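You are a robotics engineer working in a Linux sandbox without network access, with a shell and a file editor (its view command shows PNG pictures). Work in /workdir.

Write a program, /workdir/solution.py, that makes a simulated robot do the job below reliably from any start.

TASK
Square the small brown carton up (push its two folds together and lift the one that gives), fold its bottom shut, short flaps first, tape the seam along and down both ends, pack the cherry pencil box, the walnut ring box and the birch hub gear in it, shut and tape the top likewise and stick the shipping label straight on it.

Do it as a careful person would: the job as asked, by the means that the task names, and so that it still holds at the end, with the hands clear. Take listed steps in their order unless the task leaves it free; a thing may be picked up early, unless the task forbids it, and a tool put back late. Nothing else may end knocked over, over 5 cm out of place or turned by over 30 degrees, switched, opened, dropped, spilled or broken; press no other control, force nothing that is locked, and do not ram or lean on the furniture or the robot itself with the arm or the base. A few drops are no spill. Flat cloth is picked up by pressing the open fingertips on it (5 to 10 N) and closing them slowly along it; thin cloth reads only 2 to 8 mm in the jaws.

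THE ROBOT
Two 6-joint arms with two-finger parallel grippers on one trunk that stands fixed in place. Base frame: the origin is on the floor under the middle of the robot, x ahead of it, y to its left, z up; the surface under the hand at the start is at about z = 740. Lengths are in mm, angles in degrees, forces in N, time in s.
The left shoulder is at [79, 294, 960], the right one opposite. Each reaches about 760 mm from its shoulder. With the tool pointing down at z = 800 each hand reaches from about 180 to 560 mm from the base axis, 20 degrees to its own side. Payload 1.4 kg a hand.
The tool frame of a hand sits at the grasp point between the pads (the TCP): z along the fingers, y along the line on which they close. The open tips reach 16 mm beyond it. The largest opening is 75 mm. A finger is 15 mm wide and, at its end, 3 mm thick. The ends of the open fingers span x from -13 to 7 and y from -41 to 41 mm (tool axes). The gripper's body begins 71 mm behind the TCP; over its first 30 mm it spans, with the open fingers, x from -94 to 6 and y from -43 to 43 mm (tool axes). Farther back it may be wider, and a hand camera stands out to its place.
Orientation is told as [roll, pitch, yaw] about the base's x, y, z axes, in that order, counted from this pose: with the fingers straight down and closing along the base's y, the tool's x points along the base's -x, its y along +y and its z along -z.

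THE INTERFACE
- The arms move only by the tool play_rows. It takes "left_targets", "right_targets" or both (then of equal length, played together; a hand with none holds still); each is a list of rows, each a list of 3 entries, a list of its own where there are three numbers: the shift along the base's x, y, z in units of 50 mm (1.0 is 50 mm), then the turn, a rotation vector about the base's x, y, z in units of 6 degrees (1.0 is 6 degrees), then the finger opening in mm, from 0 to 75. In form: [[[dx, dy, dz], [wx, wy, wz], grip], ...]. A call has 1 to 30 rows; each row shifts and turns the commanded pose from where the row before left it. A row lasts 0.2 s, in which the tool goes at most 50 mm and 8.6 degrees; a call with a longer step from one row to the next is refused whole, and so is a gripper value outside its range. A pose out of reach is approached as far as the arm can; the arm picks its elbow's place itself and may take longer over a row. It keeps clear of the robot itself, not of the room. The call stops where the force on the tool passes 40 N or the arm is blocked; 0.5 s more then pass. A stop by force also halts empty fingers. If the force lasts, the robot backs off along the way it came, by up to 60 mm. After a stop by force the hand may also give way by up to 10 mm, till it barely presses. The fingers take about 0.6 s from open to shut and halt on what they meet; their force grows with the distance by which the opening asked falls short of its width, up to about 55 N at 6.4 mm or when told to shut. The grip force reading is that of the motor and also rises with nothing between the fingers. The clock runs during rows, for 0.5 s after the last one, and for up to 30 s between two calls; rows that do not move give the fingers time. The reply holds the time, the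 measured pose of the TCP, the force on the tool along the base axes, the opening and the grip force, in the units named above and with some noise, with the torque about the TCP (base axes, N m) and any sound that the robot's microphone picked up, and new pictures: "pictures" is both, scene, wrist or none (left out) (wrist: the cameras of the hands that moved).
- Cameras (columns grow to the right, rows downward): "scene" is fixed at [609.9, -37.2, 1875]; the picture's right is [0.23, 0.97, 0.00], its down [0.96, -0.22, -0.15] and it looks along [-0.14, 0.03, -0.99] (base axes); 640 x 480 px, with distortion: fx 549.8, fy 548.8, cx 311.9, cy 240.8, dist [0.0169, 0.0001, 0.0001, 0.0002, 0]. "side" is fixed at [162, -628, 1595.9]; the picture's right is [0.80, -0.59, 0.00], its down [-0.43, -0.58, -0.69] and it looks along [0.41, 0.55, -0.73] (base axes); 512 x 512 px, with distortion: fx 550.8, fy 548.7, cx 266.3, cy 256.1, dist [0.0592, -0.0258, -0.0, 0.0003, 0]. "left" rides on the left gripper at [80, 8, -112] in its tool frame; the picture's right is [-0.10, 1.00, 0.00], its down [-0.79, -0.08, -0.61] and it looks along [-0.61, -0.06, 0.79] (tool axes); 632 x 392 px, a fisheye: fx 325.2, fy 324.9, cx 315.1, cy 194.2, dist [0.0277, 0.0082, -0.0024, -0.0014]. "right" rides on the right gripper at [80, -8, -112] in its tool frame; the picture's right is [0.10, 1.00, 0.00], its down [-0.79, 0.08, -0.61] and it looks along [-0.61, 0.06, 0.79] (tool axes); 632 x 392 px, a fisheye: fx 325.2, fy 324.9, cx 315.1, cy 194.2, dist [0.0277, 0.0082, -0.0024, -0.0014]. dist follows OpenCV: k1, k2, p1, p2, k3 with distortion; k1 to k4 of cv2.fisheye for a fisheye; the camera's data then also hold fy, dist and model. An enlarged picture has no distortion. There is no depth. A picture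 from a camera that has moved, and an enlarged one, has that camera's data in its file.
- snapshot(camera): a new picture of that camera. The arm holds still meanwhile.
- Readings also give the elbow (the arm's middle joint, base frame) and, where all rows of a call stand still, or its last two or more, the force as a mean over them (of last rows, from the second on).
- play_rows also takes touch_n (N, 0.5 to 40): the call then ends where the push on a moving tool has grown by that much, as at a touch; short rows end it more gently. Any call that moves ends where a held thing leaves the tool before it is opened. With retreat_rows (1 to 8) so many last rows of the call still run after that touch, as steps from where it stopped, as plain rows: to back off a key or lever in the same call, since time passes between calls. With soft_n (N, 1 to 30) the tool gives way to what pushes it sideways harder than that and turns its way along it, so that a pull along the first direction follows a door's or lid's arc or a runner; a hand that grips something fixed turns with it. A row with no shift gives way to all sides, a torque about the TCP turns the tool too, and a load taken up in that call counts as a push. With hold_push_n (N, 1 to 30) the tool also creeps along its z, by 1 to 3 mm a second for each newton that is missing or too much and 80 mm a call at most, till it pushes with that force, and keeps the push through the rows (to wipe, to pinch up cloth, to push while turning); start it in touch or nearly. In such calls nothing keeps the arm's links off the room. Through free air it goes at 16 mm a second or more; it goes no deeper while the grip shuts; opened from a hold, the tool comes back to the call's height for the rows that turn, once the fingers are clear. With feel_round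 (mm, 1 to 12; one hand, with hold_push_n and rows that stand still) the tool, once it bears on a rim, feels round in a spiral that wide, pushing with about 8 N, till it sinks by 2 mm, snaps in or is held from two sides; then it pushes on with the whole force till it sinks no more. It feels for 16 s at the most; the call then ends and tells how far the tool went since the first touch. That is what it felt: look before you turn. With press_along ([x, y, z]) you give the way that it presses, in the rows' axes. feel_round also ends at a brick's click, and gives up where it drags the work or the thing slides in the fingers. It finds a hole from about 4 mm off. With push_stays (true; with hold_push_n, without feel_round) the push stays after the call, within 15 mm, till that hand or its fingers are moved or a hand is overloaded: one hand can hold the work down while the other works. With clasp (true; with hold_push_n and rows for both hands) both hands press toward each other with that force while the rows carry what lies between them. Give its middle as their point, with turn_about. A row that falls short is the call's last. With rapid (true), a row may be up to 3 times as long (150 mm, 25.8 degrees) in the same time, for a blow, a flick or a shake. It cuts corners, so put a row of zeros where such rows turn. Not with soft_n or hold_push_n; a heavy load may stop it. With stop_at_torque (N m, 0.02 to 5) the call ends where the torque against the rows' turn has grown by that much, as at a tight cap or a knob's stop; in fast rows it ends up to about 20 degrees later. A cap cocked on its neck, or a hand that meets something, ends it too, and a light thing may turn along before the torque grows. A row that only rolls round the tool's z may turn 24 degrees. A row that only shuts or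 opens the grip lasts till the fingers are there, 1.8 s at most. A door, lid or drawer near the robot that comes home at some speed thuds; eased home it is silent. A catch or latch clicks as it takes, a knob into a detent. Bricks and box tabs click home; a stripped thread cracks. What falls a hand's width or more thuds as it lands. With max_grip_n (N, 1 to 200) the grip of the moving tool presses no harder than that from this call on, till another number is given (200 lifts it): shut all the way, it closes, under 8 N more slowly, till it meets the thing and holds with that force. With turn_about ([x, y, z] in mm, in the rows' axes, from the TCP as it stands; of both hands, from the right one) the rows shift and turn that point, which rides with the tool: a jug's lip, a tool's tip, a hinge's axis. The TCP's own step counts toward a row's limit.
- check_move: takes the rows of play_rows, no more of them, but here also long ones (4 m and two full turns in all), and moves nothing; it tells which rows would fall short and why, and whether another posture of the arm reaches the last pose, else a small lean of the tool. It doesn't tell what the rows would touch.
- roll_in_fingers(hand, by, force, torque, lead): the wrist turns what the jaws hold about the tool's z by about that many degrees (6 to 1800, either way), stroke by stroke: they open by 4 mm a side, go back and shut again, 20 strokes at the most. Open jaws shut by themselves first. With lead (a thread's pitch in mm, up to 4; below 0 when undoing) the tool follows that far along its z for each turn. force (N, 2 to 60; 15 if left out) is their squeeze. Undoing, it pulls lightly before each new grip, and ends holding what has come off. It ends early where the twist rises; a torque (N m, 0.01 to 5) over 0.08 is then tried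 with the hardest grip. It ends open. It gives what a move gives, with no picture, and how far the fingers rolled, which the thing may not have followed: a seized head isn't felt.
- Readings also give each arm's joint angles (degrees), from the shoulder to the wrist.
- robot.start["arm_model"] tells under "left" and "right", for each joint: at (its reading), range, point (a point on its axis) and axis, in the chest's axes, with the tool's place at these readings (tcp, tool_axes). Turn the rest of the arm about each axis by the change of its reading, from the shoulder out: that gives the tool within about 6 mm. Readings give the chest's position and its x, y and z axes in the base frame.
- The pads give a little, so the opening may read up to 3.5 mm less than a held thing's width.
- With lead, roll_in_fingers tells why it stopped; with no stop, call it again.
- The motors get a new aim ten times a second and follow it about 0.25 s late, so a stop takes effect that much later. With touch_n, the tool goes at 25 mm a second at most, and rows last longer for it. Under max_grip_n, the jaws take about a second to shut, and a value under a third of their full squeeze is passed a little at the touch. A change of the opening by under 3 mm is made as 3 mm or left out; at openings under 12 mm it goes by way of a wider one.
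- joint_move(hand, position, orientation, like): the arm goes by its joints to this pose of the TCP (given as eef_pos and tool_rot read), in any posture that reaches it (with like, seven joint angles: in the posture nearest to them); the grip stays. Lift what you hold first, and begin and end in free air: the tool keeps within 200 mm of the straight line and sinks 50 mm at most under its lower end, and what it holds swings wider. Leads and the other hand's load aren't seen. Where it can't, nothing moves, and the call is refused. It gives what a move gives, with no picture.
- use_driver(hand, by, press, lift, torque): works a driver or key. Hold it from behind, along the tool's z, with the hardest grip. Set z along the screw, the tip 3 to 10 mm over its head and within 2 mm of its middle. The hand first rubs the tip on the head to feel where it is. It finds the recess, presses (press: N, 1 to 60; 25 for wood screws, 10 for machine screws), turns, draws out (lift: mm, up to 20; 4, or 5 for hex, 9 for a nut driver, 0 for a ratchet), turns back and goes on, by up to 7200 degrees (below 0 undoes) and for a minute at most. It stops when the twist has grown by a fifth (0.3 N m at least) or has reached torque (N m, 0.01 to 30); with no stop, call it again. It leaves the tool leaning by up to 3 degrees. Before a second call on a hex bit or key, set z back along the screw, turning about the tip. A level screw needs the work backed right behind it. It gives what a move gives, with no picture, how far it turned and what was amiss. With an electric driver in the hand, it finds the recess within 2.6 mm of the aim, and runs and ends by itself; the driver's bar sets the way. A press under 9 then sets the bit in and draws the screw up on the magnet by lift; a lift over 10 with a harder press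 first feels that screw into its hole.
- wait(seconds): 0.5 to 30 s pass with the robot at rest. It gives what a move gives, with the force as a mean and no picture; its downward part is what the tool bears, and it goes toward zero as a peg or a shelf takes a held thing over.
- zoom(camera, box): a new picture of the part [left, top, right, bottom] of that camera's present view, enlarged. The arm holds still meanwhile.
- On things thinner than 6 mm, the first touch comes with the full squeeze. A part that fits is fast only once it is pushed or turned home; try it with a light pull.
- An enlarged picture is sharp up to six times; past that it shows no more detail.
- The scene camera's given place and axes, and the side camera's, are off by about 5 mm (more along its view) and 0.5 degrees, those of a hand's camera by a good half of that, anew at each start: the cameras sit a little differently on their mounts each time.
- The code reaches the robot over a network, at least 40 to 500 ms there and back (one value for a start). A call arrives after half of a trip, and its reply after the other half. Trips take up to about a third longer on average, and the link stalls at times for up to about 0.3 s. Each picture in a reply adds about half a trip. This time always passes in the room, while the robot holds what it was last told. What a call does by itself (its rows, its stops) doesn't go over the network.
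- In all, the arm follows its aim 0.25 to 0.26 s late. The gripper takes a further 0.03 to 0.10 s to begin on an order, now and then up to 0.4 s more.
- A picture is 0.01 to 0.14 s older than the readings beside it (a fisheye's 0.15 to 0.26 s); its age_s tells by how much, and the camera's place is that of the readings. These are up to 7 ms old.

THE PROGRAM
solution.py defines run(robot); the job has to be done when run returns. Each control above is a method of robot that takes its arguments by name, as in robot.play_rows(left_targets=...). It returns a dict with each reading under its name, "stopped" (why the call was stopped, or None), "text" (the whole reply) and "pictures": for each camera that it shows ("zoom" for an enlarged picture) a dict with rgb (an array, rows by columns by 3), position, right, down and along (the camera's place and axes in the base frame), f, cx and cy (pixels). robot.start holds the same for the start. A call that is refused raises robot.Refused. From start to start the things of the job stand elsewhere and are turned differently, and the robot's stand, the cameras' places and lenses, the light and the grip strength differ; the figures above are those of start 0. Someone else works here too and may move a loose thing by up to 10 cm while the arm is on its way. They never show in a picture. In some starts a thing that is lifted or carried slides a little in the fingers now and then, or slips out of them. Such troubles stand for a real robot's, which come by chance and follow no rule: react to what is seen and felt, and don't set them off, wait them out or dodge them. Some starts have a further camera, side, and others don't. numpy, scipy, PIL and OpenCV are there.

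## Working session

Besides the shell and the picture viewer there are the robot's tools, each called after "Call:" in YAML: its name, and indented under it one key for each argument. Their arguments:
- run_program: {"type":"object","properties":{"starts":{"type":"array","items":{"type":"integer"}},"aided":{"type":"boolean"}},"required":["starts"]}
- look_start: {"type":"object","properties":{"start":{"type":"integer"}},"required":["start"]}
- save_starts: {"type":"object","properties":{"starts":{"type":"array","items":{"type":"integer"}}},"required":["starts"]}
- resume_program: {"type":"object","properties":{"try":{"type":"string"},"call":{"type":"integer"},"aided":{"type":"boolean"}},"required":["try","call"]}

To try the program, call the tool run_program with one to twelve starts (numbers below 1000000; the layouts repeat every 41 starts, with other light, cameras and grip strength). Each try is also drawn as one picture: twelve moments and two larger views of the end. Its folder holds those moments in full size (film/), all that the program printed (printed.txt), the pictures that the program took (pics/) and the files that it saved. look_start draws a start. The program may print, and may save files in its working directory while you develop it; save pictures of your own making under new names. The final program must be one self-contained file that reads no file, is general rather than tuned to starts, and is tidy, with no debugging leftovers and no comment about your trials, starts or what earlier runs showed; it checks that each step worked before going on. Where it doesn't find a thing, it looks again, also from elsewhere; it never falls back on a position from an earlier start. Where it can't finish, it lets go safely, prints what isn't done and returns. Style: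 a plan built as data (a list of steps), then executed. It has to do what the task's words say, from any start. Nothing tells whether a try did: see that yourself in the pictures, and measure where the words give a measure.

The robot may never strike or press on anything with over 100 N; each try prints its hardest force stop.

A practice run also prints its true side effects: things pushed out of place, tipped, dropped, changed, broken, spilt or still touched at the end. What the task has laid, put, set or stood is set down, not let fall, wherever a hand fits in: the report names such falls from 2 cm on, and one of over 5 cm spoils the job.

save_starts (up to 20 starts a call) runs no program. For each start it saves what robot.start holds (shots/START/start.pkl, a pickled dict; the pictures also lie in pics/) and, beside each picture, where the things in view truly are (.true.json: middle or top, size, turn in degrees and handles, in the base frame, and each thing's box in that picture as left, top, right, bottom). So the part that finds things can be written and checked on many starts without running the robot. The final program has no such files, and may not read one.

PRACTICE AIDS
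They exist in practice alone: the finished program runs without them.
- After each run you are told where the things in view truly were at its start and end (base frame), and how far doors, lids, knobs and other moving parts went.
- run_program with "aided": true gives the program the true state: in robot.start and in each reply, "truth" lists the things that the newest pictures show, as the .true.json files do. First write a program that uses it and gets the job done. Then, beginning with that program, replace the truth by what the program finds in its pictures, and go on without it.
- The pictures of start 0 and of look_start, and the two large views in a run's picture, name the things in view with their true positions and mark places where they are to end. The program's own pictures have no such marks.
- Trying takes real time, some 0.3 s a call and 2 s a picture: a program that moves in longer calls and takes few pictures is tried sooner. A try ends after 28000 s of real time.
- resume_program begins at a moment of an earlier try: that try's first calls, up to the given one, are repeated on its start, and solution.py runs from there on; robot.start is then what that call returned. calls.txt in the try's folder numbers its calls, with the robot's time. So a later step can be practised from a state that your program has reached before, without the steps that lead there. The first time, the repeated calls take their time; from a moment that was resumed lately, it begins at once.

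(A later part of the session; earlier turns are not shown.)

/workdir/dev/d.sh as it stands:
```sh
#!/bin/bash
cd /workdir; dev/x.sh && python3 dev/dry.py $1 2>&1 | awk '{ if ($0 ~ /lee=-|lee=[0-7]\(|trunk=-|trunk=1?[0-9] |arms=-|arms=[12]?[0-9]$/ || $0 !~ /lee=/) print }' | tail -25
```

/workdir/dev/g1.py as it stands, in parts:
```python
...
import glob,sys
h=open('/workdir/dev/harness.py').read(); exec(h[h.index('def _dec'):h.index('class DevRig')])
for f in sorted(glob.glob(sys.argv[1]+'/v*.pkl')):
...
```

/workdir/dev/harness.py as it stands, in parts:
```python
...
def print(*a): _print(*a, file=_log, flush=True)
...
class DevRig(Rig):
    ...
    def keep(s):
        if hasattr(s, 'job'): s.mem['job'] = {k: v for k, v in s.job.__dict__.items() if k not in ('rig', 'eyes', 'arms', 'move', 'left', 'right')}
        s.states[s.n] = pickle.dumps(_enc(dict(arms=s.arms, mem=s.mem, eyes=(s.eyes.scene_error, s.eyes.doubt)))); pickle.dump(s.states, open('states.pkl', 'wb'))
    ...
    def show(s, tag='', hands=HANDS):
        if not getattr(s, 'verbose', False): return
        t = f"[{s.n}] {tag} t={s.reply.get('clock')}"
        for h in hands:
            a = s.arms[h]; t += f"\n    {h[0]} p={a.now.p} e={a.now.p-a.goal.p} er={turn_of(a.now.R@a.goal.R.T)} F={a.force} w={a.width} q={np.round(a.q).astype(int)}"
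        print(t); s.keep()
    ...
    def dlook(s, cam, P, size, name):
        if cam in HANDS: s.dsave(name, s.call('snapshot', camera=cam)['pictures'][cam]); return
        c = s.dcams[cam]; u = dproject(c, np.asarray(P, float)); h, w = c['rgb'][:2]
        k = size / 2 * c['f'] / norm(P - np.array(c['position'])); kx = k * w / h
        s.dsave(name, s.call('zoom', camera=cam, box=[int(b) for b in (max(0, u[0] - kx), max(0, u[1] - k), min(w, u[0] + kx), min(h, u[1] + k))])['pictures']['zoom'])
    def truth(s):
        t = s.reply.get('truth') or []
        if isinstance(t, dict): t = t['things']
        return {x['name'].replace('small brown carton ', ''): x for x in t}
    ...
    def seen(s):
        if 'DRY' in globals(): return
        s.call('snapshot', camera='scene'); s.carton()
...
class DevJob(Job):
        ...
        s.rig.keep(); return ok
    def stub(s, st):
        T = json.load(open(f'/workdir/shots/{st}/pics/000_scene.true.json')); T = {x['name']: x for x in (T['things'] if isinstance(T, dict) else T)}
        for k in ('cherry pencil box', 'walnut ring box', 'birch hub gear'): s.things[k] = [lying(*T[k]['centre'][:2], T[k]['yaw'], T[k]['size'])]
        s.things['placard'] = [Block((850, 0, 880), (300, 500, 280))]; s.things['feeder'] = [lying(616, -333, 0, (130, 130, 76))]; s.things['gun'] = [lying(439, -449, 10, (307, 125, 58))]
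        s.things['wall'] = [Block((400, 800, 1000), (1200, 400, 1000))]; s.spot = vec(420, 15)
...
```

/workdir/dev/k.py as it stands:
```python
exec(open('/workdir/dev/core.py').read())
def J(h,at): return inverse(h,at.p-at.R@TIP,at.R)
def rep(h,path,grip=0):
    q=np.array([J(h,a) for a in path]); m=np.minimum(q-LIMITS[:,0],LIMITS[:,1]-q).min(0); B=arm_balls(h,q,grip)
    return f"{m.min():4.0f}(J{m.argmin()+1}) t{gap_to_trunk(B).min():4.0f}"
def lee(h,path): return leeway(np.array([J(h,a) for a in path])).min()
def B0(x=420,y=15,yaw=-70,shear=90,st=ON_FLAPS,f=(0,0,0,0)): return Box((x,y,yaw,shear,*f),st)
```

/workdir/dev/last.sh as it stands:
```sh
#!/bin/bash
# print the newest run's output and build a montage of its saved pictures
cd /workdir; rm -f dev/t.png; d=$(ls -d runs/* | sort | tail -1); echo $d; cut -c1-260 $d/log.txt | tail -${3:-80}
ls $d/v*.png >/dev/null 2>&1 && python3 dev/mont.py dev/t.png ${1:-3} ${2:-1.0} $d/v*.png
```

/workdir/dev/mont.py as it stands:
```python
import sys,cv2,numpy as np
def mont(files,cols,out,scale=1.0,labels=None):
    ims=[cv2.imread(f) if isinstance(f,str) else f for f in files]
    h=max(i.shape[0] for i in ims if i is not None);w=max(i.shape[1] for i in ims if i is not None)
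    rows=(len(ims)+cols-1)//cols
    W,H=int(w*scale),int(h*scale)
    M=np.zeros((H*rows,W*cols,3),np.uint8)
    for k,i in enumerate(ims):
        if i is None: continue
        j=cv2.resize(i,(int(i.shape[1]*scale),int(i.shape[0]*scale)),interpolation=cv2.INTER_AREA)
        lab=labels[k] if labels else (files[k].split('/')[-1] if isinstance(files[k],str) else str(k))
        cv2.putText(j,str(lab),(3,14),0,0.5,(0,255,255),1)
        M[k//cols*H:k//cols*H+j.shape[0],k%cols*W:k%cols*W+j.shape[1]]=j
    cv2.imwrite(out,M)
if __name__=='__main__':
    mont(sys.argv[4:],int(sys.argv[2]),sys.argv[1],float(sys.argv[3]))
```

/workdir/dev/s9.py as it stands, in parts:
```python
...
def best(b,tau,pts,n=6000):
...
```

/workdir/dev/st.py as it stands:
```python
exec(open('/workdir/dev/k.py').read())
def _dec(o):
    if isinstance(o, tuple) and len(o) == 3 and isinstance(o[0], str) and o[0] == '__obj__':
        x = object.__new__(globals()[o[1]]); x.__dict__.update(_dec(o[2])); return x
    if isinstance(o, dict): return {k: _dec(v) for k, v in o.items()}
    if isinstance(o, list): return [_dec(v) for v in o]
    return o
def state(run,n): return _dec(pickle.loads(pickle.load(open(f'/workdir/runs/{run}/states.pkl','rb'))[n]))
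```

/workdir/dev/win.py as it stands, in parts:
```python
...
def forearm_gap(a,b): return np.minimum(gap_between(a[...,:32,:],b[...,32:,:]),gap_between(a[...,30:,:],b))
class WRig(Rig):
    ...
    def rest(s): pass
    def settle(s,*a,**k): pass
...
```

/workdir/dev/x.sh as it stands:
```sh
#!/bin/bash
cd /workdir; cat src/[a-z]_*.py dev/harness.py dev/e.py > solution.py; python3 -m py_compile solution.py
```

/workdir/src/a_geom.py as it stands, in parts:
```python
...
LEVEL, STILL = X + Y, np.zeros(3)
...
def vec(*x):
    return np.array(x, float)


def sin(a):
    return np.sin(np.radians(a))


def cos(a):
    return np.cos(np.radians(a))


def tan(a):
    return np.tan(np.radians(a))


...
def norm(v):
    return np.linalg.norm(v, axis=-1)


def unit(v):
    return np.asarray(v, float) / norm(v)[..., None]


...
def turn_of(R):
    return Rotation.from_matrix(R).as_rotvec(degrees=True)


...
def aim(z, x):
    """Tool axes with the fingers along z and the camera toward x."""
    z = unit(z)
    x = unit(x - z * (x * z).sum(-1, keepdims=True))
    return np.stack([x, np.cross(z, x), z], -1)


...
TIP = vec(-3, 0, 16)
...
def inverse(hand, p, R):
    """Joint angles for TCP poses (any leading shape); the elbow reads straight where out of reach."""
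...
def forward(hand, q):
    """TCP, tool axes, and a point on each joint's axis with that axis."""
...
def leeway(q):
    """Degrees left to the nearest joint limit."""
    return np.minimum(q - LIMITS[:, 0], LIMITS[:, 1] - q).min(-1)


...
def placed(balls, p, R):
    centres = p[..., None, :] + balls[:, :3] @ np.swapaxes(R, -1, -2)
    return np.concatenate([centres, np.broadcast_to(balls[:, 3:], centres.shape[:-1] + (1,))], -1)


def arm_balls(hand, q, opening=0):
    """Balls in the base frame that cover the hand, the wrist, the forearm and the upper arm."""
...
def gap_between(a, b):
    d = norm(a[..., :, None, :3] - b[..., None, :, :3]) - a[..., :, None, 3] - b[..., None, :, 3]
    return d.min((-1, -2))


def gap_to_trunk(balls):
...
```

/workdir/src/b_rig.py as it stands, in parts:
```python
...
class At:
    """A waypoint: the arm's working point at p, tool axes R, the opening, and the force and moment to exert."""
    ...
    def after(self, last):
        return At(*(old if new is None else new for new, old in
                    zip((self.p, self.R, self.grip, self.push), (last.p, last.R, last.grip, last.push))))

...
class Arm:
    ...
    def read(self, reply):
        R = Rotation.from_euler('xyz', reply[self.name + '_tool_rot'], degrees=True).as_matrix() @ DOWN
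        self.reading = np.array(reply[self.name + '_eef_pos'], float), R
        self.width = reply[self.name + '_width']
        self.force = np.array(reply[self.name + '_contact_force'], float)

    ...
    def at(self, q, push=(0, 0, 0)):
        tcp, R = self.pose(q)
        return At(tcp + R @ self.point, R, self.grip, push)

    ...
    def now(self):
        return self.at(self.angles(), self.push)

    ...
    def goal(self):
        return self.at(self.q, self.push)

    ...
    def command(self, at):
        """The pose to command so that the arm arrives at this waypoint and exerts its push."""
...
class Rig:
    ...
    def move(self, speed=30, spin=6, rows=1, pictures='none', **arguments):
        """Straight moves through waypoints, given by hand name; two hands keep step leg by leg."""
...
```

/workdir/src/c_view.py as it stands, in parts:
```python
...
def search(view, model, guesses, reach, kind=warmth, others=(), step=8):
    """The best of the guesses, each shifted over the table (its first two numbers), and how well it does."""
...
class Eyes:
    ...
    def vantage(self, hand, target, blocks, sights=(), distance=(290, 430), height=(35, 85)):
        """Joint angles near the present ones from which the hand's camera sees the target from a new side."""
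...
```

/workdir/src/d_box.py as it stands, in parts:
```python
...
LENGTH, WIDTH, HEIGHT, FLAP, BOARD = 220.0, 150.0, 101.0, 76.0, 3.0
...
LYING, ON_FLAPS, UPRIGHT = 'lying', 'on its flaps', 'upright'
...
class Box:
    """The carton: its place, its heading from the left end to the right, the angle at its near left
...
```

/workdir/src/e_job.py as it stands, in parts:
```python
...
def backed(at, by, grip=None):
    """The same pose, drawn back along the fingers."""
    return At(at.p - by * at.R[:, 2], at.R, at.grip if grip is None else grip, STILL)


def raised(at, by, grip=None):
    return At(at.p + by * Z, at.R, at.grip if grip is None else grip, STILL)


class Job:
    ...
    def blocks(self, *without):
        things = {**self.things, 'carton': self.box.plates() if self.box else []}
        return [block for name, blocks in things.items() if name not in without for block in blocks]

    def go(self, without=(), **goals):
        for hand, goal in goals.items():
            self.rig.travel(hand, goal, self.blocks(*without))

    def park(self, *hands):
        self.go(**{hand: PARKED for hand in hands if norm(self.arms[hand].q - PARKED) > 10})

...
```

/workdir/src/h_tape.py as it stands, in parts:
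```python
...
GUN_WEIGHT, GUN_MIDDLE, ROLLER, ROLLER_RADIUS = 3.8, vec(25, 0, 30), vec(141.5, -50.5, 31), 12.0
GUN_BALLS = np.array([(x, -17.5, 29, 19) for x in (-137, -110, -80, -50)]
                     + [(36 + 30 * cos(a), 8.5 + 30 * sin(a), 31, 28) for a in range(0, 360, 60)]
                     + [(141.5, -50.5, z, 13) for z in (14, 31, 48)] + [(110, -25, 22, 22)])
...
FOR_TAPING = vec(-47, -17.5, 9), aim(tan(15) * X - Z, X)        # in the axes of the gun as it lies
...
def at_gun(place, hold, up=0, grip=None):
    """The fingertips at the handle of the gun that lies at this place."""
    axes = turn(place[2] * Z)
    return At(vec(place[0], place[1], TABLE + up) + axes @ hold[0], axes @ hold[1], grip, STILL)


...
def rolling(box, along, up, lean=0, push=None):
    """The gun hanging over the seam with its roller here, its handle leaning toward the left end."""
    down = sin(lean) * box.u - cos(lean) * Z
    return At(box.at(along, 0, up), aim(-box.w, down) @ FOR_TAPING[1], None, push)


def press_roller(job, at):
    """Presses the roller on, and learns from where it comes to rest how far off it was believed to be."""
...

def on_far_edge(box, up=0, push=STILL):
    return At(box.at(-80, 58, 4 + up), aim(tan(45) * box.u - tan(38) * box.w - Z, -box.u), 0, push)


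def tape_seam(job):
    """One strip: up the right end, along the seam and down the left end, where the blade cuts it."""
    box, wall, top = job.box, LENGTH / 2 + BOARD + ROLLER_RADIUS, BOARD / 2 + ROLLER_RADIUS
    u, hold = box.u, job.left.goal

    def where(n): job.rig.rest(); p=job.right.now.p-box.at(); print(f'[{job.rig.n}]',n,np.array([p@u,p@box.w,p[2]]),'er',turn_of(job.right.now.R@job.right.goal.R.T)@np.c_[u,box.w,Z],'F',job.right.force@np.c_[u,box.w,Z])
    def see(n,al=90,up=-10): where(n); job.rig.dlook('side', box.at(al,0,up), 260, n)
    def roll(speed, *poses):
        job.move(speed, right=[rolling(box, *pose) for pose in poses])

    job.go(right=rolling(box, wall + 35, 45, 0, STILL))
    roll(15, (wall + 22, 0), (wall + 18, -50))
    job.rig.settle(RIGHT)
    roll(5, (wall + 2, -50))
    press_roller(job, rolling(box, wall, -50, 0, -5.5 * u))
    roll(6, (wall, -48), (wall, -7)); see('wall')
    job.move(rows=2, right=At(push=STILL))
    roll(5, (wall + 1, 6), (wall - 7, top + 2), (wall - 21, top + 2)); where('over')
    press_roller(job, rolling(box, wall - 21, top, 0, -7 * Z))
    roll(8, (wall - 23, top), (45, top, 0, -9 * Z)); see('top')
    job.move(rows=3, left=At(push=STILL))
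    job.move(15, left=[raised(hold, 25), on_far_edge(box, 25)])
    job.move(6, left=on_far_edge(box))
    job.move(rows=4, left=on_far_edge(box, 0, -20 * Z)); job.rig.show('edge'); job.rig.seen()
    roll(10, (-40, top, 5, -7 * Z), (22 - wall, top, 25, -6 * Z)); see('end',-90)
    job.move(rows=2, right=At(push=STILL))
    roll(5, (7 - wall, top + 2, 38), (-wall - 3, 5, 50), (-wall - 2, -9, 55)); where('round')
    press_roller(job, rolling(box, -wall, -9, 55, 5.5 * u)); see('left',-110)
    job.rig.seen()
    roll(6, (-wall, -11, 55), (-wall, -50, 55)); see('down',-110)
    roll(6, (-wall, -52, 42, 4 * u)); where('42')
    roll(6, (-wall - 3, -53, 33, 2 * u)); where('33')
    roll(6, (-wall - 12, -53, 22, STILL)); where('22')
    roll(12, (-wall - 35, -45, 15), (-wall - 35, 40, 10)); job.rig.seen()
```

```bash
cd /workdir; cat > /tmp/a.py <<'E'
exec(open('/workdir/dev/win.py').read())
PT=(ROLLER-FOR_TAPING[0])@FOR_TAPING[1]+TIP; CG=np.c_[(GUN_BALLS[:,:3]-FOR_TAPING[0])@FOR_TAPING[1]+TIP,GUN_BALLS[:,3]]
def path(box,l0,l1,l2):
    K=np.array([(45,13.5,l0),(-30,13.5,l1),(-103,13.5,l2),(-125,-5,max(l2,55)),(-125,-50,55),(-128,-53,33),(-137,-53,22),(-160,-45,22)]); K=np.vstack([np.linspace(a,b,4) for a,b in zip(K,K[1:])])
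    A=[rolling(box,*k) for k in K]; return np.array([inverse(RIGHT,a.p-a.R@PT,a.R) for a in A])
boxes=[B0(x,y,yaw,st=st,f=(90,)*4) for st in (ON_FLAPS,UPRIGHT) for x,y,yaw in ((405,-65,-60),(420,-80,-44))]
res=[]
for l in ((0,5,25),(0,30,55),(15,45,62),(20,55,70),(30,65,80)):
  Q=[path(b,*l) for b in boxes]; RB=[arm_balls(RIGHT,q,22) for q in Q]; GB=[placed(CG,*forward(RIGHT,q)[:2]) for q in Q]; best=[]
  for al in (-95,-70,-40):
   for lu in (0,15,30,45,55):
    for lw in (10,20,30,38,50):
     for ca in (180,135,90,45):
      f=[];g=[];le=[]
      for box,rb,gb in zip(boxes,RB,GB):
        q=J(LEFT,At(box.at(al,60,4),aim(tan(lu)*box.u-tan(lw)*box.w-Z, cos(ca)*box.u+sin(ca)*box.w))); lb=arm_balls(LEFT,q); le.append(leeway(q)); f.append(forearm_gap(lb,rb).min()); g.append(min(gap_between(lb,gb).min(),gap_between(lb,rb).min()))
      if min(le)>8: best.append((int(min(min(f)-35,min(g))),int(min(f)),int(min(g)),int(min(le)),al,lu,lw,ca))
  print(l,'lee',[int(leeway(q).min()) for q in Q],'trunk',[int(min(gap_to_trunk(a).min(),gap_to_trunk(b).min())) for a,b in zip(RB,GB)])
  for r in sorted(best,reverse=True)[:4]: print('    ',r)
E
time python3 /tmp/a.py
```

```text
(0, 5, 25) lee [23, 36, 23, 33] trunk [53, 46, 41, 38]
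     (-5, 29, -3, 39, -95, 55, 30, 180)
     (-12, 22, -7, 49, -95, 45, 20, 180)
     (-12, 22, -10, 35, -95, 55, 38, 135)
     (-13, 22, -13, 40, -70, 55, 30, 180)
(0, 30, 55) lee [23, 36, 23, 33] trunk [53, 46, 41, 38]
     (-7, 27, 0, 39, -95, 55, 30, 180)
     (-12, 22, 2, 49, -95, 45, 20, 180)
     (-12, 22, -3, 40, -70, 55, 30, 180)
     (-14, 20, 7, 33, -95, 55, 38, 180)
(15, 45, 62) lee [21, 32, 21, 32] trunk [53, 32, 40, 32]
     (-5, 29, 12, 39, -95, 55, 30, 180)
     (-7, 27, 8, 49, -95, 45, 20, 180)
     (-10, 27, -10, 35, -95, 55, 38, 135)
     (-10, 24, -6, 38, -95, 55, 20, 180)
(20, 55, 70) lee [18, 29, 18, 28] trunk [37, 20, 17, 20]
     (-6, 28, 4, 38, -95, 55, 20, 180)
     (-8, 26, 0, 44, -70, 55, 20, 180)
     (-10, 30, -10, 35, -95, 55, 38, 135)
     (-10, 25, -10, 36, -70, 55, 38, 135)
(30, 65, 80) lee [16, 26, 16, 16] trunk [3, 11, 0, 11]
     (0, 35, 21, 39, -95, 55, 30, 180)
     (0, 34, 11, 49, -95, 45, 20, 180)
     (-4, 30, 4, 38, -95, 55, 20, 180)
     (-7, 27, 0, 44, -70, 55, 20, 180)
real	0m21.974s
user	0m18.947s
sys	0m3.142s
```

```bash
cd /workdir; python3 - <<'E'
import re
s=open('src/h_tape.py').read()
s=s[:s.index('def on_far_edge')]+'''def on_far_edge(box, up=0, push=STILL):
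    return At(box.at(-92, 60, 5 + up), aim(tan(55) * box.u - tan(30) * box.w - Z, -box.u), 0, push)


WALL, TOP = LENGTH / 2 + BOARD + ROLLER_RADIUS, BOARD / 2 + ROLLER_RADIUS


def roll(job, speed, *poses):
    job.move(speed, right=[rolling(job.box, *pose) for pose in poses])


def tape_right_end(job):
    box, u = job.box, job.box.u
    job.go(right=rolling(box, WALL + 35, 45, 0, STILL))
    roll(job, 15, (WALL + 22, 0), (WALL + 18, -50))
    job.rig.settle(RIGHT)
    roll(job, 5, (WALL + 2, -50))
    press_roller(job, rolling(box, WALL, -50, 0, -5.5 * u))
    roll(job, 6, (WALL, -48), (WALL, -7)); job.see('wall')
    job.move(rows=2, right=At(push=STILL))
    roll(job, 5, (WALL + 1, 6), (WALL - 7, TOP + 2), (WALL - 21, TOP + 2)); job.where('over')
    press_roller(job, rolling(box, WALL - 21, TOP, 0, -7 * Z))
    roll(job, 8, (WALL - 23, TOP), (45, TOP, 0, -9 * Z)); job.see('top')


def tape_left_end(job):
    box, u = job.box, job.box.u
    job.move(rows=3, left=At(push=STILL))
    job.move(15, left=[raised(job.left.goal, 25), on_far_edge(box, 25)])
    job.move(6, left=on_far_edge(box))
    job.move(rows=4, left=on_far_edge(box, 0, -20 * Z)); job.rig.show('edge'); job.rig.seen()
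    roll(job, 10, (-30, TOP, 40, -7 * Z), (22 - WALL, TOP, 55, -6 * Z)); job.see('end',-90)
    job.move(rows=2, right=At(push=STILL))
    roll(job, 5, (7 - WALL, TOP + 2, 55), (-WALL - 3, 5, 55), (-WALL - 2, -9, 55)); job.where('round')
    press_roller(job, rolling(box, -WALL, -9, 55, 5.5 * u)); job.see('left',-110)
    job.rig.seen()
    roll(job, 6, (-WALL, -11, 55), (-WALL, -50, 55)); job.see('down',-110)
    roll(job, 6, (-WALL, -52, 42, 4 * u)); job.where('42')
    roll(job, 6, (-WALL - 3, -53, 33, 2 * u)); job.where('33')
    roll(job, 6, (-WALL - 12, -53, 22, STILL)); job.where('22')
    roll(job, 12, (-WALL - 35, -45, 15), (-WALL - 35, 0, 15)); job.rig.seen()
'''
open('src/h_tape.py','w').write(s)
s=open('dev/harness.py').read()
s=s.replace("    def stub(s, st):","""    def where(job, n): job.rig.rest(); box=job.box; A=np.c_[box.u,box.w,Z]; print(f'[{job.rig.n}]',n,(job.right.now.p-box.at())@A,'er',turn_of(job.right.now.R@job.right.goal.R.T)@A,'F',job.right.force@A); job.rig.keep()
    def see(job, n, al=90, up=-10): job.where(n); job.rig.dlook('side', job.box.at(al,0,up), 260, n)
    def stub(s, st):""")
open('dev/harness.py','w').write(s)
E
cat > dev/e.py <<'E'
def exp(robot):
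    j = DevJob(robot,('056_start22',191)); b=j.rig; j.sk=False
    tape_left_end(j)
    j.move(rows=3,left=At(push=STILL)); j.move(15,left=backed(j.left.goal,70))
    j.park(LEFT); j.go(right=at_gun(j.gun,FOR_TAPING,130)); print('TAPED',b.n)
    b.dlook('scene',j.box.at(),300,'all'); b.dlook('side',j.box.at(90,0,-20),160,'r')
    for h,sg in ((LEFT,-1),):
        q,_=j.eyes.vantage(h,j.box.at(-113,0,-20),j.blocks(),distance=(200,280),height=(25,45),sights=[unit(-j.box.u-.6*Z),unit(j.box.w-.6*Z),unit(-j.box.w-.6*Z)]); j.go(left=q); b.dlook(LEFT,0,0,'l')
E
dev/d.sh
```

```text
tape_left_end:1256 r n=16 lee=27(J5) trunk=54 table=283 dq=8 | arms=20
tape_left_end:1257 r n=2 lee=27(J5) trunk=66 table=283 dq=0 | arms=20
tape_left_end:1258 r n=10 lee=25(J5) trunk=67 table=261 dq=1 | arms=17
tape_left_end:1259 r n=4 lee=25(J5) trunk=68 table=261 dq=0 | arms=28
tape_left_end:1264 r n=2 lee=41(J5) trunk=61 table=243 dq=5 | arms=27
```

Call:
resume_program:
  try: "056_start22"
  call: 191
  aided: true

```text
start 22: the program ran to its end; ended at 354 s after 9 calls; force stops 0; side effects: order carton back bottom is still touched; order gun is still touched; picture: runs/058_start22/film.png
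truly, at the start (base frame, mm): small brown carton middle [445.0, 52.0, 742.0], turned -90.0 degrees; cherry pencil box middle [417.0, 385.0, 757.0], turned -13.0 degrees; small brown carton inside top [400.0, 52.0, 818.0], turned -90.0 degrees; walnut ring box middle [461.0, 268.0, 760.0], turned 17.0 degrees; birch hub gear middle [591.0, 228.0, 754.0], turned -50.0 degrees; shipping label middle [590.0, -333.0, 815.0], turned -90.0 degrees; small brown carton back bottom flap middle [356.0, -98.0, 751.0], turned to 0.0 degrees (shut 90.0, open 0.0); small brown carton right bottom flap middle [360.0, -133.0, 744.0], turned to -0.0 degrees (shut 90.0, open 0.0); small brown carton front bottom flap middle [356.0, 52.0, 742.0], turned to 0.0 degrees (shut 90.0, open 0.0); small brown carton back wall middle [445.0, -98.0, 751.0], turned to 178.0 degrees (shut 90.0, open 0.0); small brown carton left bottom flap middle [360.0, 87.0, 748.0], turned to 0.0 degrees (shut 90.0, open 0.0); small brown carton right wall middle [445.0, -133.0, 744.0], turned to 2.0 degrees (shut 90.0, open 0.0); small brown carton left wall middle [445.0, 87.0, 748.0], turned to 2.0 degrees (shut 90.0, open 0.0); small brown carton back top flap middle [534.0, -98.0, 751.0], turned to 0.0 degrees (shut 90.0, open 0.0); small brown carton right top flap middle [530.0, -133.0, 744.0], turned to -0.0 degrees (shut 90.0, open 0.0); small brown carton front top flap middle [534.0, 52.0, 742.0], turned to 0.0 degrees (shut 90.0, open 0.0)
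truly, at the end (base frame, mm): small brown carton middle [341.0, -98.0, 866.0], turned -56.0 degrees; cherry pencil box middle [417.0, 385.0, 757.0], turned -13.0 degrees; small brown carton inside top [405.0, -56.0, 911.0], turned -56.0 degrees; walnut ring box middle [461.0, 268.0, 760.0], turned 17.0 degrees; birch hub gear middle [591.0, 228.0, 754.0], turned -50.0 degrees; shipping label middle [590.0, -333.0, 815.0], turned -90.0 degrees; red tape gun middle [301.0, 104.0, 1050.0], turned -56.0 degrees; small brown carton left bottom flap middle [364.0, 5.0, 913.0], turned to 90.3 degrees (shut 90.0, open 0.0); small brown carton left wall middle [343.0, 37.0, 866.0], turned to 89.8 degrees (shut 90.0, open 0.0); small brown carton back bottom flap middle [437.0, -35.0, 917.0], turned to 90.3 degrees (shut 90.0, open 0.0); small brown carton back wall middle [469.0, -14.0, 866.0], turned to 90.2 degrees (shut 90.0, open 0.0); small brown carton front bottom flap middle [373.0, -77.0, 917.0], turned to 90.3 degrees (shut 90.0, open 0.0); small brown carton left top flap middle [343.0, 38.0, 781.0], turned to -1.1 degrees (shut 90.0, open 0.0); small brown carton back top flap middle [469.0, -14.0, 778.0], turned to 0.0 degrees (shut 90.0, open 0.0); small brown carton right bottom flap middle [446.0, -117.0, 913.0], turned to 90.0 degrees (shut 90.0, open 0.0); small brown carton front top flap middle [341.0, -98.0, 778.0], turned to 1.2 degrees (shut 90.0, open 0.0)
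truly, parts that move: small brown carton back bottom flap turns from 90 (shut) to 0 (open) degrees: 0 at the start, -17.8 to 90.3 on the way, 90.3 at the end; small brown carton right bottom flap turns from 90 (shut) to 0 (open) degrees: -0 at the start, -5.6 to 99.4 on the way, 90 at the end; small brown carton front bottom flap turns from 90 (shut) to 0 (open) degrees: 0 at the start, -1.5 to 90.3 on the way, 90.3 at the end; small brown carton back wall turns from 90 (shut) to 0 (open) degrees: 178 at the start, 45 to 178 on the way, 90.2 at the end; small brown carton left bottom flap turns from 90 (shut) to 0 (open) degrees: 0 at the start, -5.7 to 166.1 on the way, 90.3 at the end; small brown carton right wall turns from 90 (shut) to 0 (open) degrees: 2 at the start, 2 to 135 on the way, 89.8 at the end; small brown carton left wall turns from 90 (shut) to 0 (open) degrees: 2 at the start, 2 to 135 on the way, 89.8 at the end; small brown carton back top flap turns from 90 (shut) to 0 (open) degrees: 0 at the start, -1.3 to 3.9 on the way, 0 at the end
```

```bash
cd /workdir; dev/last.sh 3 0.8 120
```

```text
runs/058_start22
    C [341.0, -98.0, 866.0] yaw -56.0 tilt 90 bbf=90 fbf=90 lbf=90 rbf=90 btf=-0 ftf=1 ltf=-1 bw=90 lw=90
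   [197] >> ['heard: rip, rip, rip'] None
[198] end [-100.2   -3.5   13.6] er [-0.3 -0.8 -0.3] F [ 5.2 -3.1  2. ]
   [200] >> ['right hand out of reach, approached as far as the arm can: row 1 (row 1: the arm would meet the other arm; short by 7.0 mm and 1.0 degrees)'] None
Traceback (most recent call last):
  File "solution.py", line 1359, in run
    try: exp(robot)
         ~~~^^^^^^^
  File "solution.py", line 1363, in exp
    tape_left_end(j)
    ~~~~~~~~~~~~~^^^
  File "solution.py", line 1257, in tape_left_end
    job.move(rows=2, right=At(push=STILL))
    ~~~~~~~~^^^^^^^^^^^^^^^^^^^^^^^^^^^^^^
  File "solution.py", line 366, in move
    return self.play(paths, pictures, **arguments)
           ~~~~~~~~~^^^^^^^^^^^^^^^^^^^^^^^^^^^^^^
  File "solution.py", line 393, in play
    raise Fault(f"the move was cut short: {reply['stopped'] or 'out of reach'}")
<run_path>.Fault: the move was cut short: out of reach
```

View /workdir/dev/t.png

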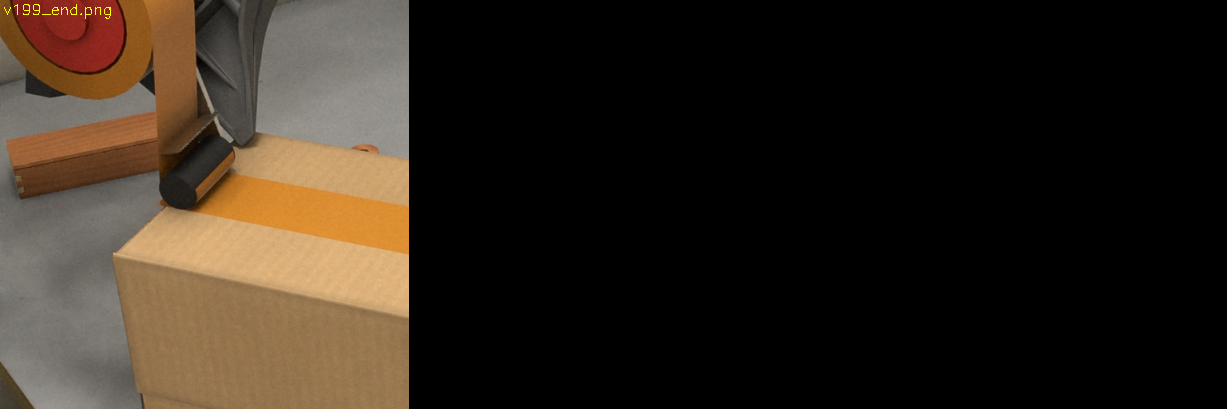

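```bash
cd /workdir; cat > /tmp/a.py <<'E'
exec(open('/workdir/dev/st.py').read())
import re
out=pickle.load(open('/workdir/runs/057_start22/probe.pkl','rb'))
d=state('056_start22',198); L=d['arms'][LEFT]
OK=[];HIT=[]
for Q,t in out:
    m=re.search(r'fall short: row ([\d, ]+)',t); k=int(m.group(1).split(',')[0])-1 if m else None
    if k is None: OK+=list(Q[2::3])
    else: HIT.append(Q[k]); OK+=list(Q[max(0,k-6):k:1][::-1][::2])
OK,HIT=np.array(OK),np.array(HIT)
G=np.array([(x,y,z) for x in range(-130,131,20) for y in range(-60,61,20) for z in range(-240,41,20)],float)
def W(Q): p,R=forward(RIGHT,Q)[:2]; return p[:,None]+G@np.swapaxes(R,-1,-2)
WO,WH=W(OK),W(HIT)
def seg(P,a,b): t=np.clip((P-a)@(b-a)/((b-a)@(b-a)),0,1); return norm(P-a-t[...,None]*(b-a))
for key,x in (('read',L.reading),('sent',L.sent)):
    p,R,P,_=forward(LEFT,inverse(LEFT,*x)); left=np.ones(len(HIT),bool); f=unit(P[3]-P[2]); n=unit(Z-f*f[2])
    S={f'fore{a},{b}':(P[2]+a*n,P[3]+b*n) for a in (0,30,60) for b in (0,)}; S.update(upper=(P[1],P[2]),link=(P[3],P[4]),hand=(P[4],p-44*R[:,0]))
    D={k:(seg(WO,*s).min(0),seg(WH,*s)) for k,s in S.items()}
    for it in range(4):
        best=max(((((h[left]<o+6).sum(0)).max(),k,((h[left]<o+6).sum(0)).argmax()) for k,(o,h) in D.items())); n_,k,i=best; o,h=D[k]
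        print(key,n_,'of',left.sum(),k,G[i],o[i].round()); left&=~(h[:,i]<o[i]+6)
E
python3 /tmp/a.py
```

```text
read 14 of 82 fore30,0 [-10.   0.  40.] 32.0
read 9 of 68 fore30,0 [-90.  40.  40.] 2.0
read 6 of 59 upper [-110.   20.  -80.] 90.0
read 6 of 53 fore60,0 [-90.  40.  40.] 1.0
sent 13 of 82 fore60,0 [10.  0. 40.] 30.0
sent 9 of 69 fore60,0 [-110.   20.  -80.] 49.0
sent 8 of 60 fore60,0 [-70.  60.  40.] 1.0
sent 8 of 52 fore30,0 [-70.  60.  40.] 2.0
```

```bash
cd /workdir; cat > /tmp/a.py <<'E'
exec(open('/workdir/dev/st.py').read())
import re
from PIL import Image,ImageDraw
out=pickle.load(open('/workdir/runs/057_start22/probe.pkl','rb'))
d=state('056_start22',198); L=d['arms'][LEFT]; cargo=d['arms'][RIGHT].cargo
ql=inverse(LEFT,*L.reading); p,R,P,_=forward(LEFT,ql); o=unit(P[1]-P[0]); sd=np.cross(Z,o); ax=np.c_[o,sd,Z]; a=arm_balls(LEFT,ql)
rows=[]
for Q,t in out:
    m=re.search(r'fall short: row ([\d, ]+)',t); ks=[int(v)-1 for v in m.group(1).split(',') if v.strip()] if m else []
    B=arm_balls(RIGHT,Q,0); g=gap_between(B,a[33:]); gg=gap_between(placed(cargo,*forward(RIGHT,Q)[:2]),a[30:])
    if ks: rows.append((g[ks[0]],'HIT',ks[0],ks[-1],g[ks[-1]],gg[ks[0]],(forward(RIGHT,Q[ks[0]])[0]-P[0])@ax,Q[ks[0]]))
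    else: k=g.argmin(); rows.append((g[k],'ok ',k,k,g[k],gg[k],(forward(RIGHT,Q[k])[0]-P[0])@ax,Q[k]))
rows.sort(key=lambda r:r[0])
for r in [r for r in rows if r[1]=='ok '][:10]+[r for r in rows if r[1]=='HIT'][:8]+[r for r in rows if r[1]=='HIT'][-16:]: print(f'{r[0]:.0f}',*r[1:4],f'{r[4]:.0f} gun {r[5]:.0f}',r[6].round(),r[7].round())
E
python3 /tmp/a.py
```

```text
7 ok  29 29 7 gun -56 [426. -61. 133.] [ 56.  13. 105. -10. 136. 104.]
11 ok  19 19 11 gun -9 [454. -70. 151.] [ 57.  20.  89.  -6. 131. -44.]
14 ok  29 29 14 gun -8 [300. -59.  94.] [ 75.  22.  89.   9. 143. -16.]
18 ok  29 29 18 gun -37 [428. -34. 168.] [ 53.  16.  90.   2.  97. -87.]
26 ok  29 29 26 gun 27 [297. -74. 195.] [ 70.   2.  98.   1. 124.   8.]
26 ok  29 29 26 gun 4 [262. -24. 126.] [ 54.  14. 113. -40.  52. -20.]
26 ok  20 20 26 gun 2 [388. -85. 145.] [ 66.  14. 101.  -5. 134. -82.]
30 ok  20 20 30 gun -43 [242. -44. 142.] [ 74.   5. 113. -15. 100. -82.]
33 ok  28 28 33 gun 18 [445. -64. 152.] [ 57.  18.  99. -27. 132. -21.]
39 ok  29 29 39 gun 3 [352. -74. 168.] [ 56.   0. 113. -20. 100.   4.]
-10 HIT 29 29 -10 gun 40 [379. -22. 336.] [ 57.  18.  92. -59. 112.  20.]
-1 HIT 25 29 -20 gun -22 [409.   6. 200.] [ 59.  27.  94. -49. 136.  45.]
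0 HIT 29 29 0 gun -10 [293. -39. 161.] [ 67.  18.  71.  32. 117.  29.]
6 HIT 23 29 -33 gun -23 [415. -15. 225.] [ 60.  23.  87. -34. 141.  25.]
7 HIT 19 29 -16 gun -16 [309. -62. 110.] [ 72.  20.  83.  22. 132. -20.]
7 HIT 13 29 36 gun -19 [404. -71. 108.] [ 62.  20.  88.  13. 125. -60.]
8 HIT 14 29 -21 gun 2 [383. -76. 171.] [ 67.  20.  84.   2. 147. -31.]
11 HIT 18 29 30 gun -24 [409. -86.  95.] [ 62.  23.  85.  20. 131. -48.]
45 HIT 5 29 3 gun 26 [298. -83. 140.] [ 73.   7. 100.   3. 133.  -3.]
47 HIT 2 29 -32 gun 26 [308. -93. 159.] [ 74.   5. 103.  -4. 134. -25.]
47 HIT 3 29 24 gun 37 [312. -96. 170.] [ 73.   4. 103.  -4. 135. -22.]
48 HIT 10 29 7 gun 12 [266. -79. 139.] [ 75.   5. 102.   5. 120. -29.]
48 HIT 3 29 -26 gun 25 [307. -91. 148.] [ 72.   6. 100.   3. 132. -14.]
49 HIT 6 29 15 gun 21 [288. -89. 146.] [ 75.   5. 104.  -2. 130. -20.]
49 HIT 6 29 27 gun 30 [298. -91. 149.] [ 74.   6. 101.   1. 135. -10.]
50 HIT 7 29 25 gun 25 [327. -97. 179.] [ 73.   7. 100.  -3. 138. -38.]
50 HIT 19 29 82 gun -22 [410. -46.  53.] [ 52.  18. 107. -14.  92. -43.]
50 HIT 4 29 -14 gun 29 [292. -91. 146.] [ 73.   5. 100.   6. 131.  -6.]
51 HIT 26 29 51 gun -28 [319.  -2. 288.] [55. 14. 74.  7. 94. 71.]
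52 HIT 3 29 -6 gun 34 [284. -92. 149.] [ 73.   5.  96.  14. 129.   3.]
56 HIT 19 29 114 gun 2 [ 447. -109.   54.] [ 59.  24. 101.  -7. 139. -56.]
59 HIT 7 29 3 gun 29 [262. -93. 150.] [ 73.   2.  97.  16. 116.  -9.]
61 HIT 14 29 38 gun -53 [293. -51. 295.] [ 73.   9. 100. -49. 126. -31.]
68 HIT 26 29 76 gun 37 [399. -53.  24.] [ 52.  18. 111. -12.  85. -73.]
```

```bash
cd /workdir; cat > /tmp/a.py <<'E'
exec(open('/workdir/dev/st.py').read())
import re
out=pickle.load(open('/workdir/runs/057_start22/probe.pkl','rb'))
d=state('056_start22',198); L=d['arms'][LEFT]
OK=[];HIT=[]
for Q,t in out:
    m=re.search(r'fall short: row ([\d, ]+)',t); k=int(m.group(1).split(',')[0])-1 if m else None
    if k is None: OK+=list(Q[2::3])
    else: HIT.append(Q[k]); OK+=list(Q[max(0,k-6):k:1][::-1][::2])
OK,HIT=np.array(OK),np.array(HIT)
G=np.array([(x,y,z) for x in range(-160,241,20) for y in range(-60,61,20) for z in range(-240,101,20)],float)
def W(Q): p,R=forward(RIGHT,Q)[:2]; return (p[:,None]+G@np.swapaxes(R,-1,-2)).astype(np.float32)
WO,WH=W(OK),W(HIT)
p,R,P,_=forward(LEFT,inverse(LEFT,*L.reading)); o=unit(P[1]-P[0]); ax=np.c_[o,np.cross(Z,o),Z]
LG=np.array([(a,b,c) for a in range(100,481,30) for b in range(-150,91,30) for c in range(-60,331,30)],float); LW=(P[0]+LG@ax.T).astype(np.float32)
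DO=np.array([((WO-l)**2).sum(-1).min(0) for l in LW])**.5
left=np.ones(len(HIT),bool)
for it in range(3):
    C=np.array([(np.sqrt(((WH[left]-l)**2).sum(-1))<DO[i]+5).sum(0) for i,l in enumerate(LW)])
    for f in np.argsort(-C.ravel())[:3]:
        i,j=np.unravel_index(f,C.shape); print(C[i,j],'of',left.sum(),'L',LG[i],'R',G[j],DO[i,j].round())
    i,j=np.unravel_index(C.argmax(),C.shape); left&=~(norm(WH[:,j]-LW[i])<DO[i,j]+5)
E
time python3 /tmp/a.py
```

```text
30 of 82 L [130.   0. 300.] R [-100.   40. -100.] 129.0
29 of 82 L [130.  30. 300.] R [-120.   60.  -80.] 122.0
28 of 82 L [100.  60. 330.] R [-140.   60.  -80.] 157.0
11 of 52 L [130.  60. 270.] R [-40.  20. -40.] 179.0
11 of 52 L [130.  30. 270.] R [-40.  20. -40.] 156.0
11 of 52 L [160.   0. 240.] R [-40.  20. -40.] 112.0
10 of 41 L [310.  30. 180.] R [-40.   0. -60.] 114.0
9 of 41 L [310.   0. 180.] R [-40.   0. -60.] 87.0
9 of 41 L [310.  90. 180.] R [-60.  20. -20.] 126.0
real	1m47.805s
user	1m47.389s
sys	0m0.376s
```

```bash
cd /workdir; cat > /tmp/a.py <<'E'
exec(open('/workdir/dev/st.py').read())
import re
out=pickle.load(open('/workdir/runs/057_start22/probe.pkl','rb'))
d=state('056_start22',198); L=d['arms'][LEFT]
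OK=[];HIT=[];PRE=[]
for Q,t in out:
    m=re.search(r'fall short: row ([\d, ]+)',t); k=int(m.group(1).split(',')[0])-1 if m else None
    if k is None: OK+=list(Q[2::3])
    else: HIT.append(Q[k]); OK+=list(Q[max(0,k-6):k:1][::-1][::2])
OK,HIT=np.array(OK),np.array(HIT); FO,FH=forward(RIGHT,OK)[:2],forward(RIGHT,HIT)[:2]
def seg(P,a,b): t=np.clip((P-a)@(b-a)/((b-a)@(b-a)),0,1); return norm(P-a-t[...,None]*(b-a))
for key,x in (('read',L.reading),('sent',L.sent)):
  p,R,P,_=forward(LEFT,inverse(LEFT,*x)); f=unit(P[3]-P[2]); n=unit(Z-f*f[2])
  def gap(v,F):
    a,b=P[2]+v[0]*f+v[1]*n,P[3]+v[2]*f+v[3]*n
    pts=np.linspace(vec(v[4],0,v[5]),vec(v[6],0,v[7]),8); W=F[0][:,None]+pts@np.swapaxes(F[1],-1,-2)
    return np.minimum(seg(W,a,b).min(1)-v[8],seg(W,P[3],P[4]).min(1)-v[9])
  def loss(v): return np.r_[np.minimum(gap(v,FO)+2,0),np.maximum(gap(v,FH)+2,0),(v-v0)*.01]
  best=None; rnd=np.random.default_rng(0)
  for t in range(12):
    v0=vec(0,30,0,10,-40,-130,-40,-40,110,90)+rnd.normal(size=10)*20
    r=optimize.least_squares(loss,v0,loss='soft_l1',f_scale=2,max_nfev=60)
    if best is None or r.cost<best.cost: best=r
  v=best.x; print(key,round(best.cost),v.round(),'ok',np.percentile(gap(v,FO),[0,1,5]).round(),'hit',np.percentile(gap(v,FH),[0,10,50,90,100]).round())
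E
time python3 /tmp/a.py
```

```text
read 1123 [ -32.  -15. -182.   38.   43. -126.  -57.  -59.  123.   85.] ok [-15. -12.  -2.] hit [-21. -10.  -0.  14.  40.]
sent 1014 [ -28.   -2. -206.   43.   27. -127.  -44.  -64.  129.  104.] ok [-23. -11.  -2.] hit [-24. -12.   0.   8.  37.]
real	0m14.547s
user	0m27.012s
sys	0m1.398s
```

```bash
cd /workdir; python3 - <<'E'
s=open('dev/harness.py').read()
s=s.replace("    def truth(s):","""    def oracle(s, **paths):
        import re
        rows = {}
        for h, path in paths.items():
            a = copy.copy(s.arms[h]); last = a.sent; rows[h + '_targets'] = []
            for at in path:
                p, R = a.command(At(grip=0, push=STILL).after(a.goal).after(a.goal) if at is None else at.after(a.goal)); rows[h + '_targets'].append([((p - last[0]) / 50).tolist(), (turn_of(R @ last[1].T) / 6).tolist(), float(a.grip)]); last = p, R
        if 'DRY' in globals(): return ''
        t = s.robot.check_move(**rows)['text']; m = re.findall(r'(\\w)\\w+ hand would fall short: row (\\d+).*?: (.*?); short by ([\\d.]+)', t)
        return ' '.join(f'{h}{k}{"A" if "other arm" in w else "B" if "body" in w else "J"}' for h, k, w, d in m) or ('ok' if 'every row' in t else t[:60])
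    def truth(s):""")
open('dev/harness.py','w').write(s)
E
cat > dev/e.py <<'E'
def exp(robot):
    j = DevJob(robot,('056_start22',191)); b=j.rig; j.sk=False
    for (al,lu,lw),(l1,l2) in (((-92,55,30),(40,55)),((-92,55,30),(5,25)),((-80,45,38),(5,25)),((-92,55,45),(25,50)),((-92,55,30),(60,70)),((-92,35,20),(40,55))):
      print(al,lu,lw,l1,l2)
      for st,x,y in ((ON_FLAPS,405,-60),(ON_FLAPS,405,-100),(ON_FLAPS,440,-80),(UPRIGHT,405,-60),(UPRIGHT,440,-80)):
        o=[]
        for yaw in (-54,-48,-42,-36):
            box=Box((x,y,yaw,90,90,90,90,90),st); u=box.u
            hold=At(box.at(al,60,5),aim(tan(lu)*u-tan(lw)*box.w-Z,-u),0,-20*Z)
            P=[(45,TOP,0,-7*Z),(45,TOP,0,-7*Z),(-30,TOP,l1,-7*Z),(-66,TOP,(l1+l2)/2,-7*Z),(22-WALL,TOP,l2,-6*Z),(22-WALL,TOP,l2,STILL),(7-WALL,TOP+2,(l2+55)/2,STILL),(-WALL-3,5,55,STILL),(-WALL,-9,55,STILL),(-WALL,-9,55,5.5*u),(-WALL,-50,55,5.5*u),(-WALL,-52,42,4*u),(-WALL-12,-53,22,STILL),(-WALL-30,-45,22,STILL)]
            o.append(b.oracle(left=[hold]*len(P),right=[rolling(box,*p) for p in P]))
        print('   ',st[:4],x,y,o)
E
dev/d.sh
```

```text
(no output)
```

Call:
resume_program:
  try: "056_start22"
  call: 191

```text
start 22: the program ran to its end; ended at 370 s after 120 calls; force stops 0; side effects: order carton back bottom is still touched; order carton front bottom is still touched; order gun is still touched; picture: runs/059_start22/film.png
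truly, at the start (base frame, mm): small brown carton middle [445.0, 52.0, 742.0], turned -90.0 degrees; cherry pencil box middle [417.0, 385.0, 757.0], turned -13.0 degrees; small brown carton inside top [400.0, 52.0, 818.0], turned -90.0 degrees; walnut ring box middle [461.0, 268.0, 760.0], turned 17.0 degrees; birch hub gear middle [591.0, 228.0, 754.0], turned -50.0 degrees; shipping label middle [590.0, -333.0, 815.0], turned -90.0 degrees; small brown carton back bottom flap middle [356.0, -98.0, 751.0], turned to 0.0 degrees (shut 90.0, open 0.0); small brown carton right bottom flap middle [360.0, -133.0, 744.0], turned to -0.0 degrees (shut 90.0, open 0.0); small brown carton front bottom flap middle [356.0, 52.0, 742.0], turned to 0.0 degrees (shut 90.0, open 0.0); small brown carton back wall middle [445.0, -98.0, 751.0], turned to 178.0 degrees (shut 90.0, open 0.0); small brown carton left bottom flap middle [360.0, 87.0, 748.0], turned to 0.0 degrees (shut 90.0, open 0.0); small brown carton right wall middle [445.0, -133.0, 744.0], turned to 2.0 degrees (shut 90.0, open 0.0); small brown carton left wall middle [445.0, 87.0, 748.0], turned to 2.0 degrees (shut 90.0, open 0.0); small brown carton back top flap middle [534.0, -98.0, 751.0], turned to 0.0 degrees (shut 90.0, open 0.0); small brown carton right top flap middle [530.0, -133.0, 744.0], turned to -0.0 degrees (shut 90.0, open 0.0); small brown carton front top flap middle [534.0, 52.0, 742.0], turned to 0.0 degrees (shut 90.0, open 0.0)
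truly, at the end (base frame, mm): small brown carton middle [341.0, -99.0, 866.0], turned -56.0 degrees; cherry pencil box middle [417.0, 385.0, 757.0], turned -13.0 degrees; small brown carton inside top [405.0, -56.0, 911.0], turned -56.0 degrees; walnut ring box middle [461.0, 268.0, 760.0], turned 17.0 degrees; birch hub gear middle [591.0, 228.0, 754.0], turned -50.0 degrees; shipping label middle [590.0, -333.0, 815.0], turned -90.0 degrees; small brown carton left bottom flap middle [364.0, 5.0, 913.0], turned to 90.4 degrees (shut 90.0, open 0.0); small brown carton back bottom flap middle [437.0, -35.0, 917.0], turned to 90.3 degrees (shut 90.0, open 0.0); small brown carton front bottom flap middle [372.0, -78.0, 917.0], turned to 90.4 degrees (shut 90.0, open 0.0); red tape gun middle [462.0, -140.0, 1074.0], turned -37.0 degrees; small brown carton left wall middle [343.0, 37.0, 866.0], turned to 89.8 degrees (shut 90.0, open 0.0); small brown carton back wall middle [469.0, -14.0, 866.0], turned to 90.2 degrees (shut 90.0, open 0.0); small brown carton right bottom flap middle [445.0, -118.0, 913.0], turned to 90.0 degrees (shut 90.0, open 0.0); small brown carton left top flap middle [343.0, 38.0, 781.0], turned to -1.1 degrees (shut 90.0, open 0.0); small brown carton right wall middle [467.0, -150.0, 866.0], turned to 89.8 degrees (shut 90.0, open 0.0); small brown carton front top flap middle [341.0, -98.0, 778.0], turned to 1.4 degrees (shut 90.0, open 0.0)
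truly, parts that move: small brown carton back bottom flap turns from 90 (shut) to 0 (open) degrees: 0 at the start, 0 to 90.3 on the way, 90.3 at the end; small brown carton right bottom flap turns from 90 (shut) to 0 (open) degrees: -0 at the start, -0 to 90 on the way, 90 at the end; small brown carton front bottom flap turns from 90 (shut) to 0 (open) degrees: 0 at the start, 0 to 90.4 on the way, 90.4 at the end; small brown carton back wall turns from 90 (shut) to 0 (open) degrees: 178 at the start, 90.2 to 178 on the way, 90.2 at the end; small brown carton left bottom flap turns from 90 (shut) to 0 (open) degrees: 0 at the start, 0 to 90.4 on the way, 90.4 at the end; small brown carton right wall turns from 90 (shut) to 0 (open) degrees: 2 at the start, 2 to 89.8 on the way, 89.8 at the end; small brown carton left wall turns from 90 (shut) to 0 (open) degrees: 2 at the start, 2 to 89.8 on the way, 89.8 at the end; small brown carton back top flap turns from 90 (shut) to 0 (open) degrees: 0 at the start, 0 to 0 on the way, 0 at the end
```

```bash
cd /workdir; dev/last.sh 3 0.8 120
```

```text
runs/059_start22
-92 55 30 40 55
    on i 405 -60 ['ok', 'ok', 'ok', 'ok']
    on i 405 -100 ['ok', 'ok', 'ok', 'ok']
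    on i 440 -80 ['r7A', 'ok', 'ok', 'ok']
    upri 405 -60 ['r5A', 'ok', 'ok', 'l1B']
    upri 440 -80 ['r5A', 'ok', 'ok', 'ok']
-92 55 30 5 25
    on i 405 -60 ['ok', 'ok', 'ok', 'ok']
    on i 405 -100 ['ok', 'ok', 'ok', 'ok']
    on i 440 -80 ['r8A', 'ok', 'ok', 'ok']
    upri 405 -60 ['r8A', 'ok', 'ok', 'l1B']
    upri 440 -80 ['r8A', 'ok', 'ok', 'ok']
-80 45 38 5 25
    on i 405 -60 ['r7A', 'ok', 'ok', 'ok']
    on i 405 -100 ['r7A', 'ok', 'ok', 'ok']
    on i 440 -80 ['r7A', 'r7A', 'ok', 'ok']
    upri 405 -60 ['ok', 'ok', 'ok', 'ok']
    upri 440 -80 ['r7A', 'ok', 'ok', 'ok']
-92 55 45 25 50
    on i 405 -60 ['r6A', 'ok', 'ok', 'ok']
    on i 405 -100 ['r8A', 'ok', 'ok', 'ok']
    on i 440 -80 ['r6A', 'ok', 'ok', 'ok']
    upri 405 -60 ['ok', 'ok', 'ok', 'ok']
    upri 440 -80 ['ok', 'ok', 'ok', 'ok']
-92 55 30 60 70
    on i 405 -60 ['r8A', 'ok', 'ok', 'ok']
    on i 405 -100 ['ok', 'ok', 'ok', 'ok']
    on i 440 -80 ['r7A', 'ok', 'ok', 'ok']
    upri 405 -60 ['ok', 'ok', 'ok', 'l1B']
    upri 440 -80 ['r7A', 'ok', 'ok', 'ok']
-92 35 20 40 55
    on i 405 -60 ['ok', 'ok', 'ok', 'ok']
    on i 405 -100 ['ok', 'ok', 'ok', 'ok']
    on i 440 -80 ['r6A', 'ok', 'ok', 'ok']
    upri 405 -60 ['ok', 'ok', 'ok', 'ok']
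    upri 440 -80 ['r14A', 'r14A', 'ok', 'ok']
```

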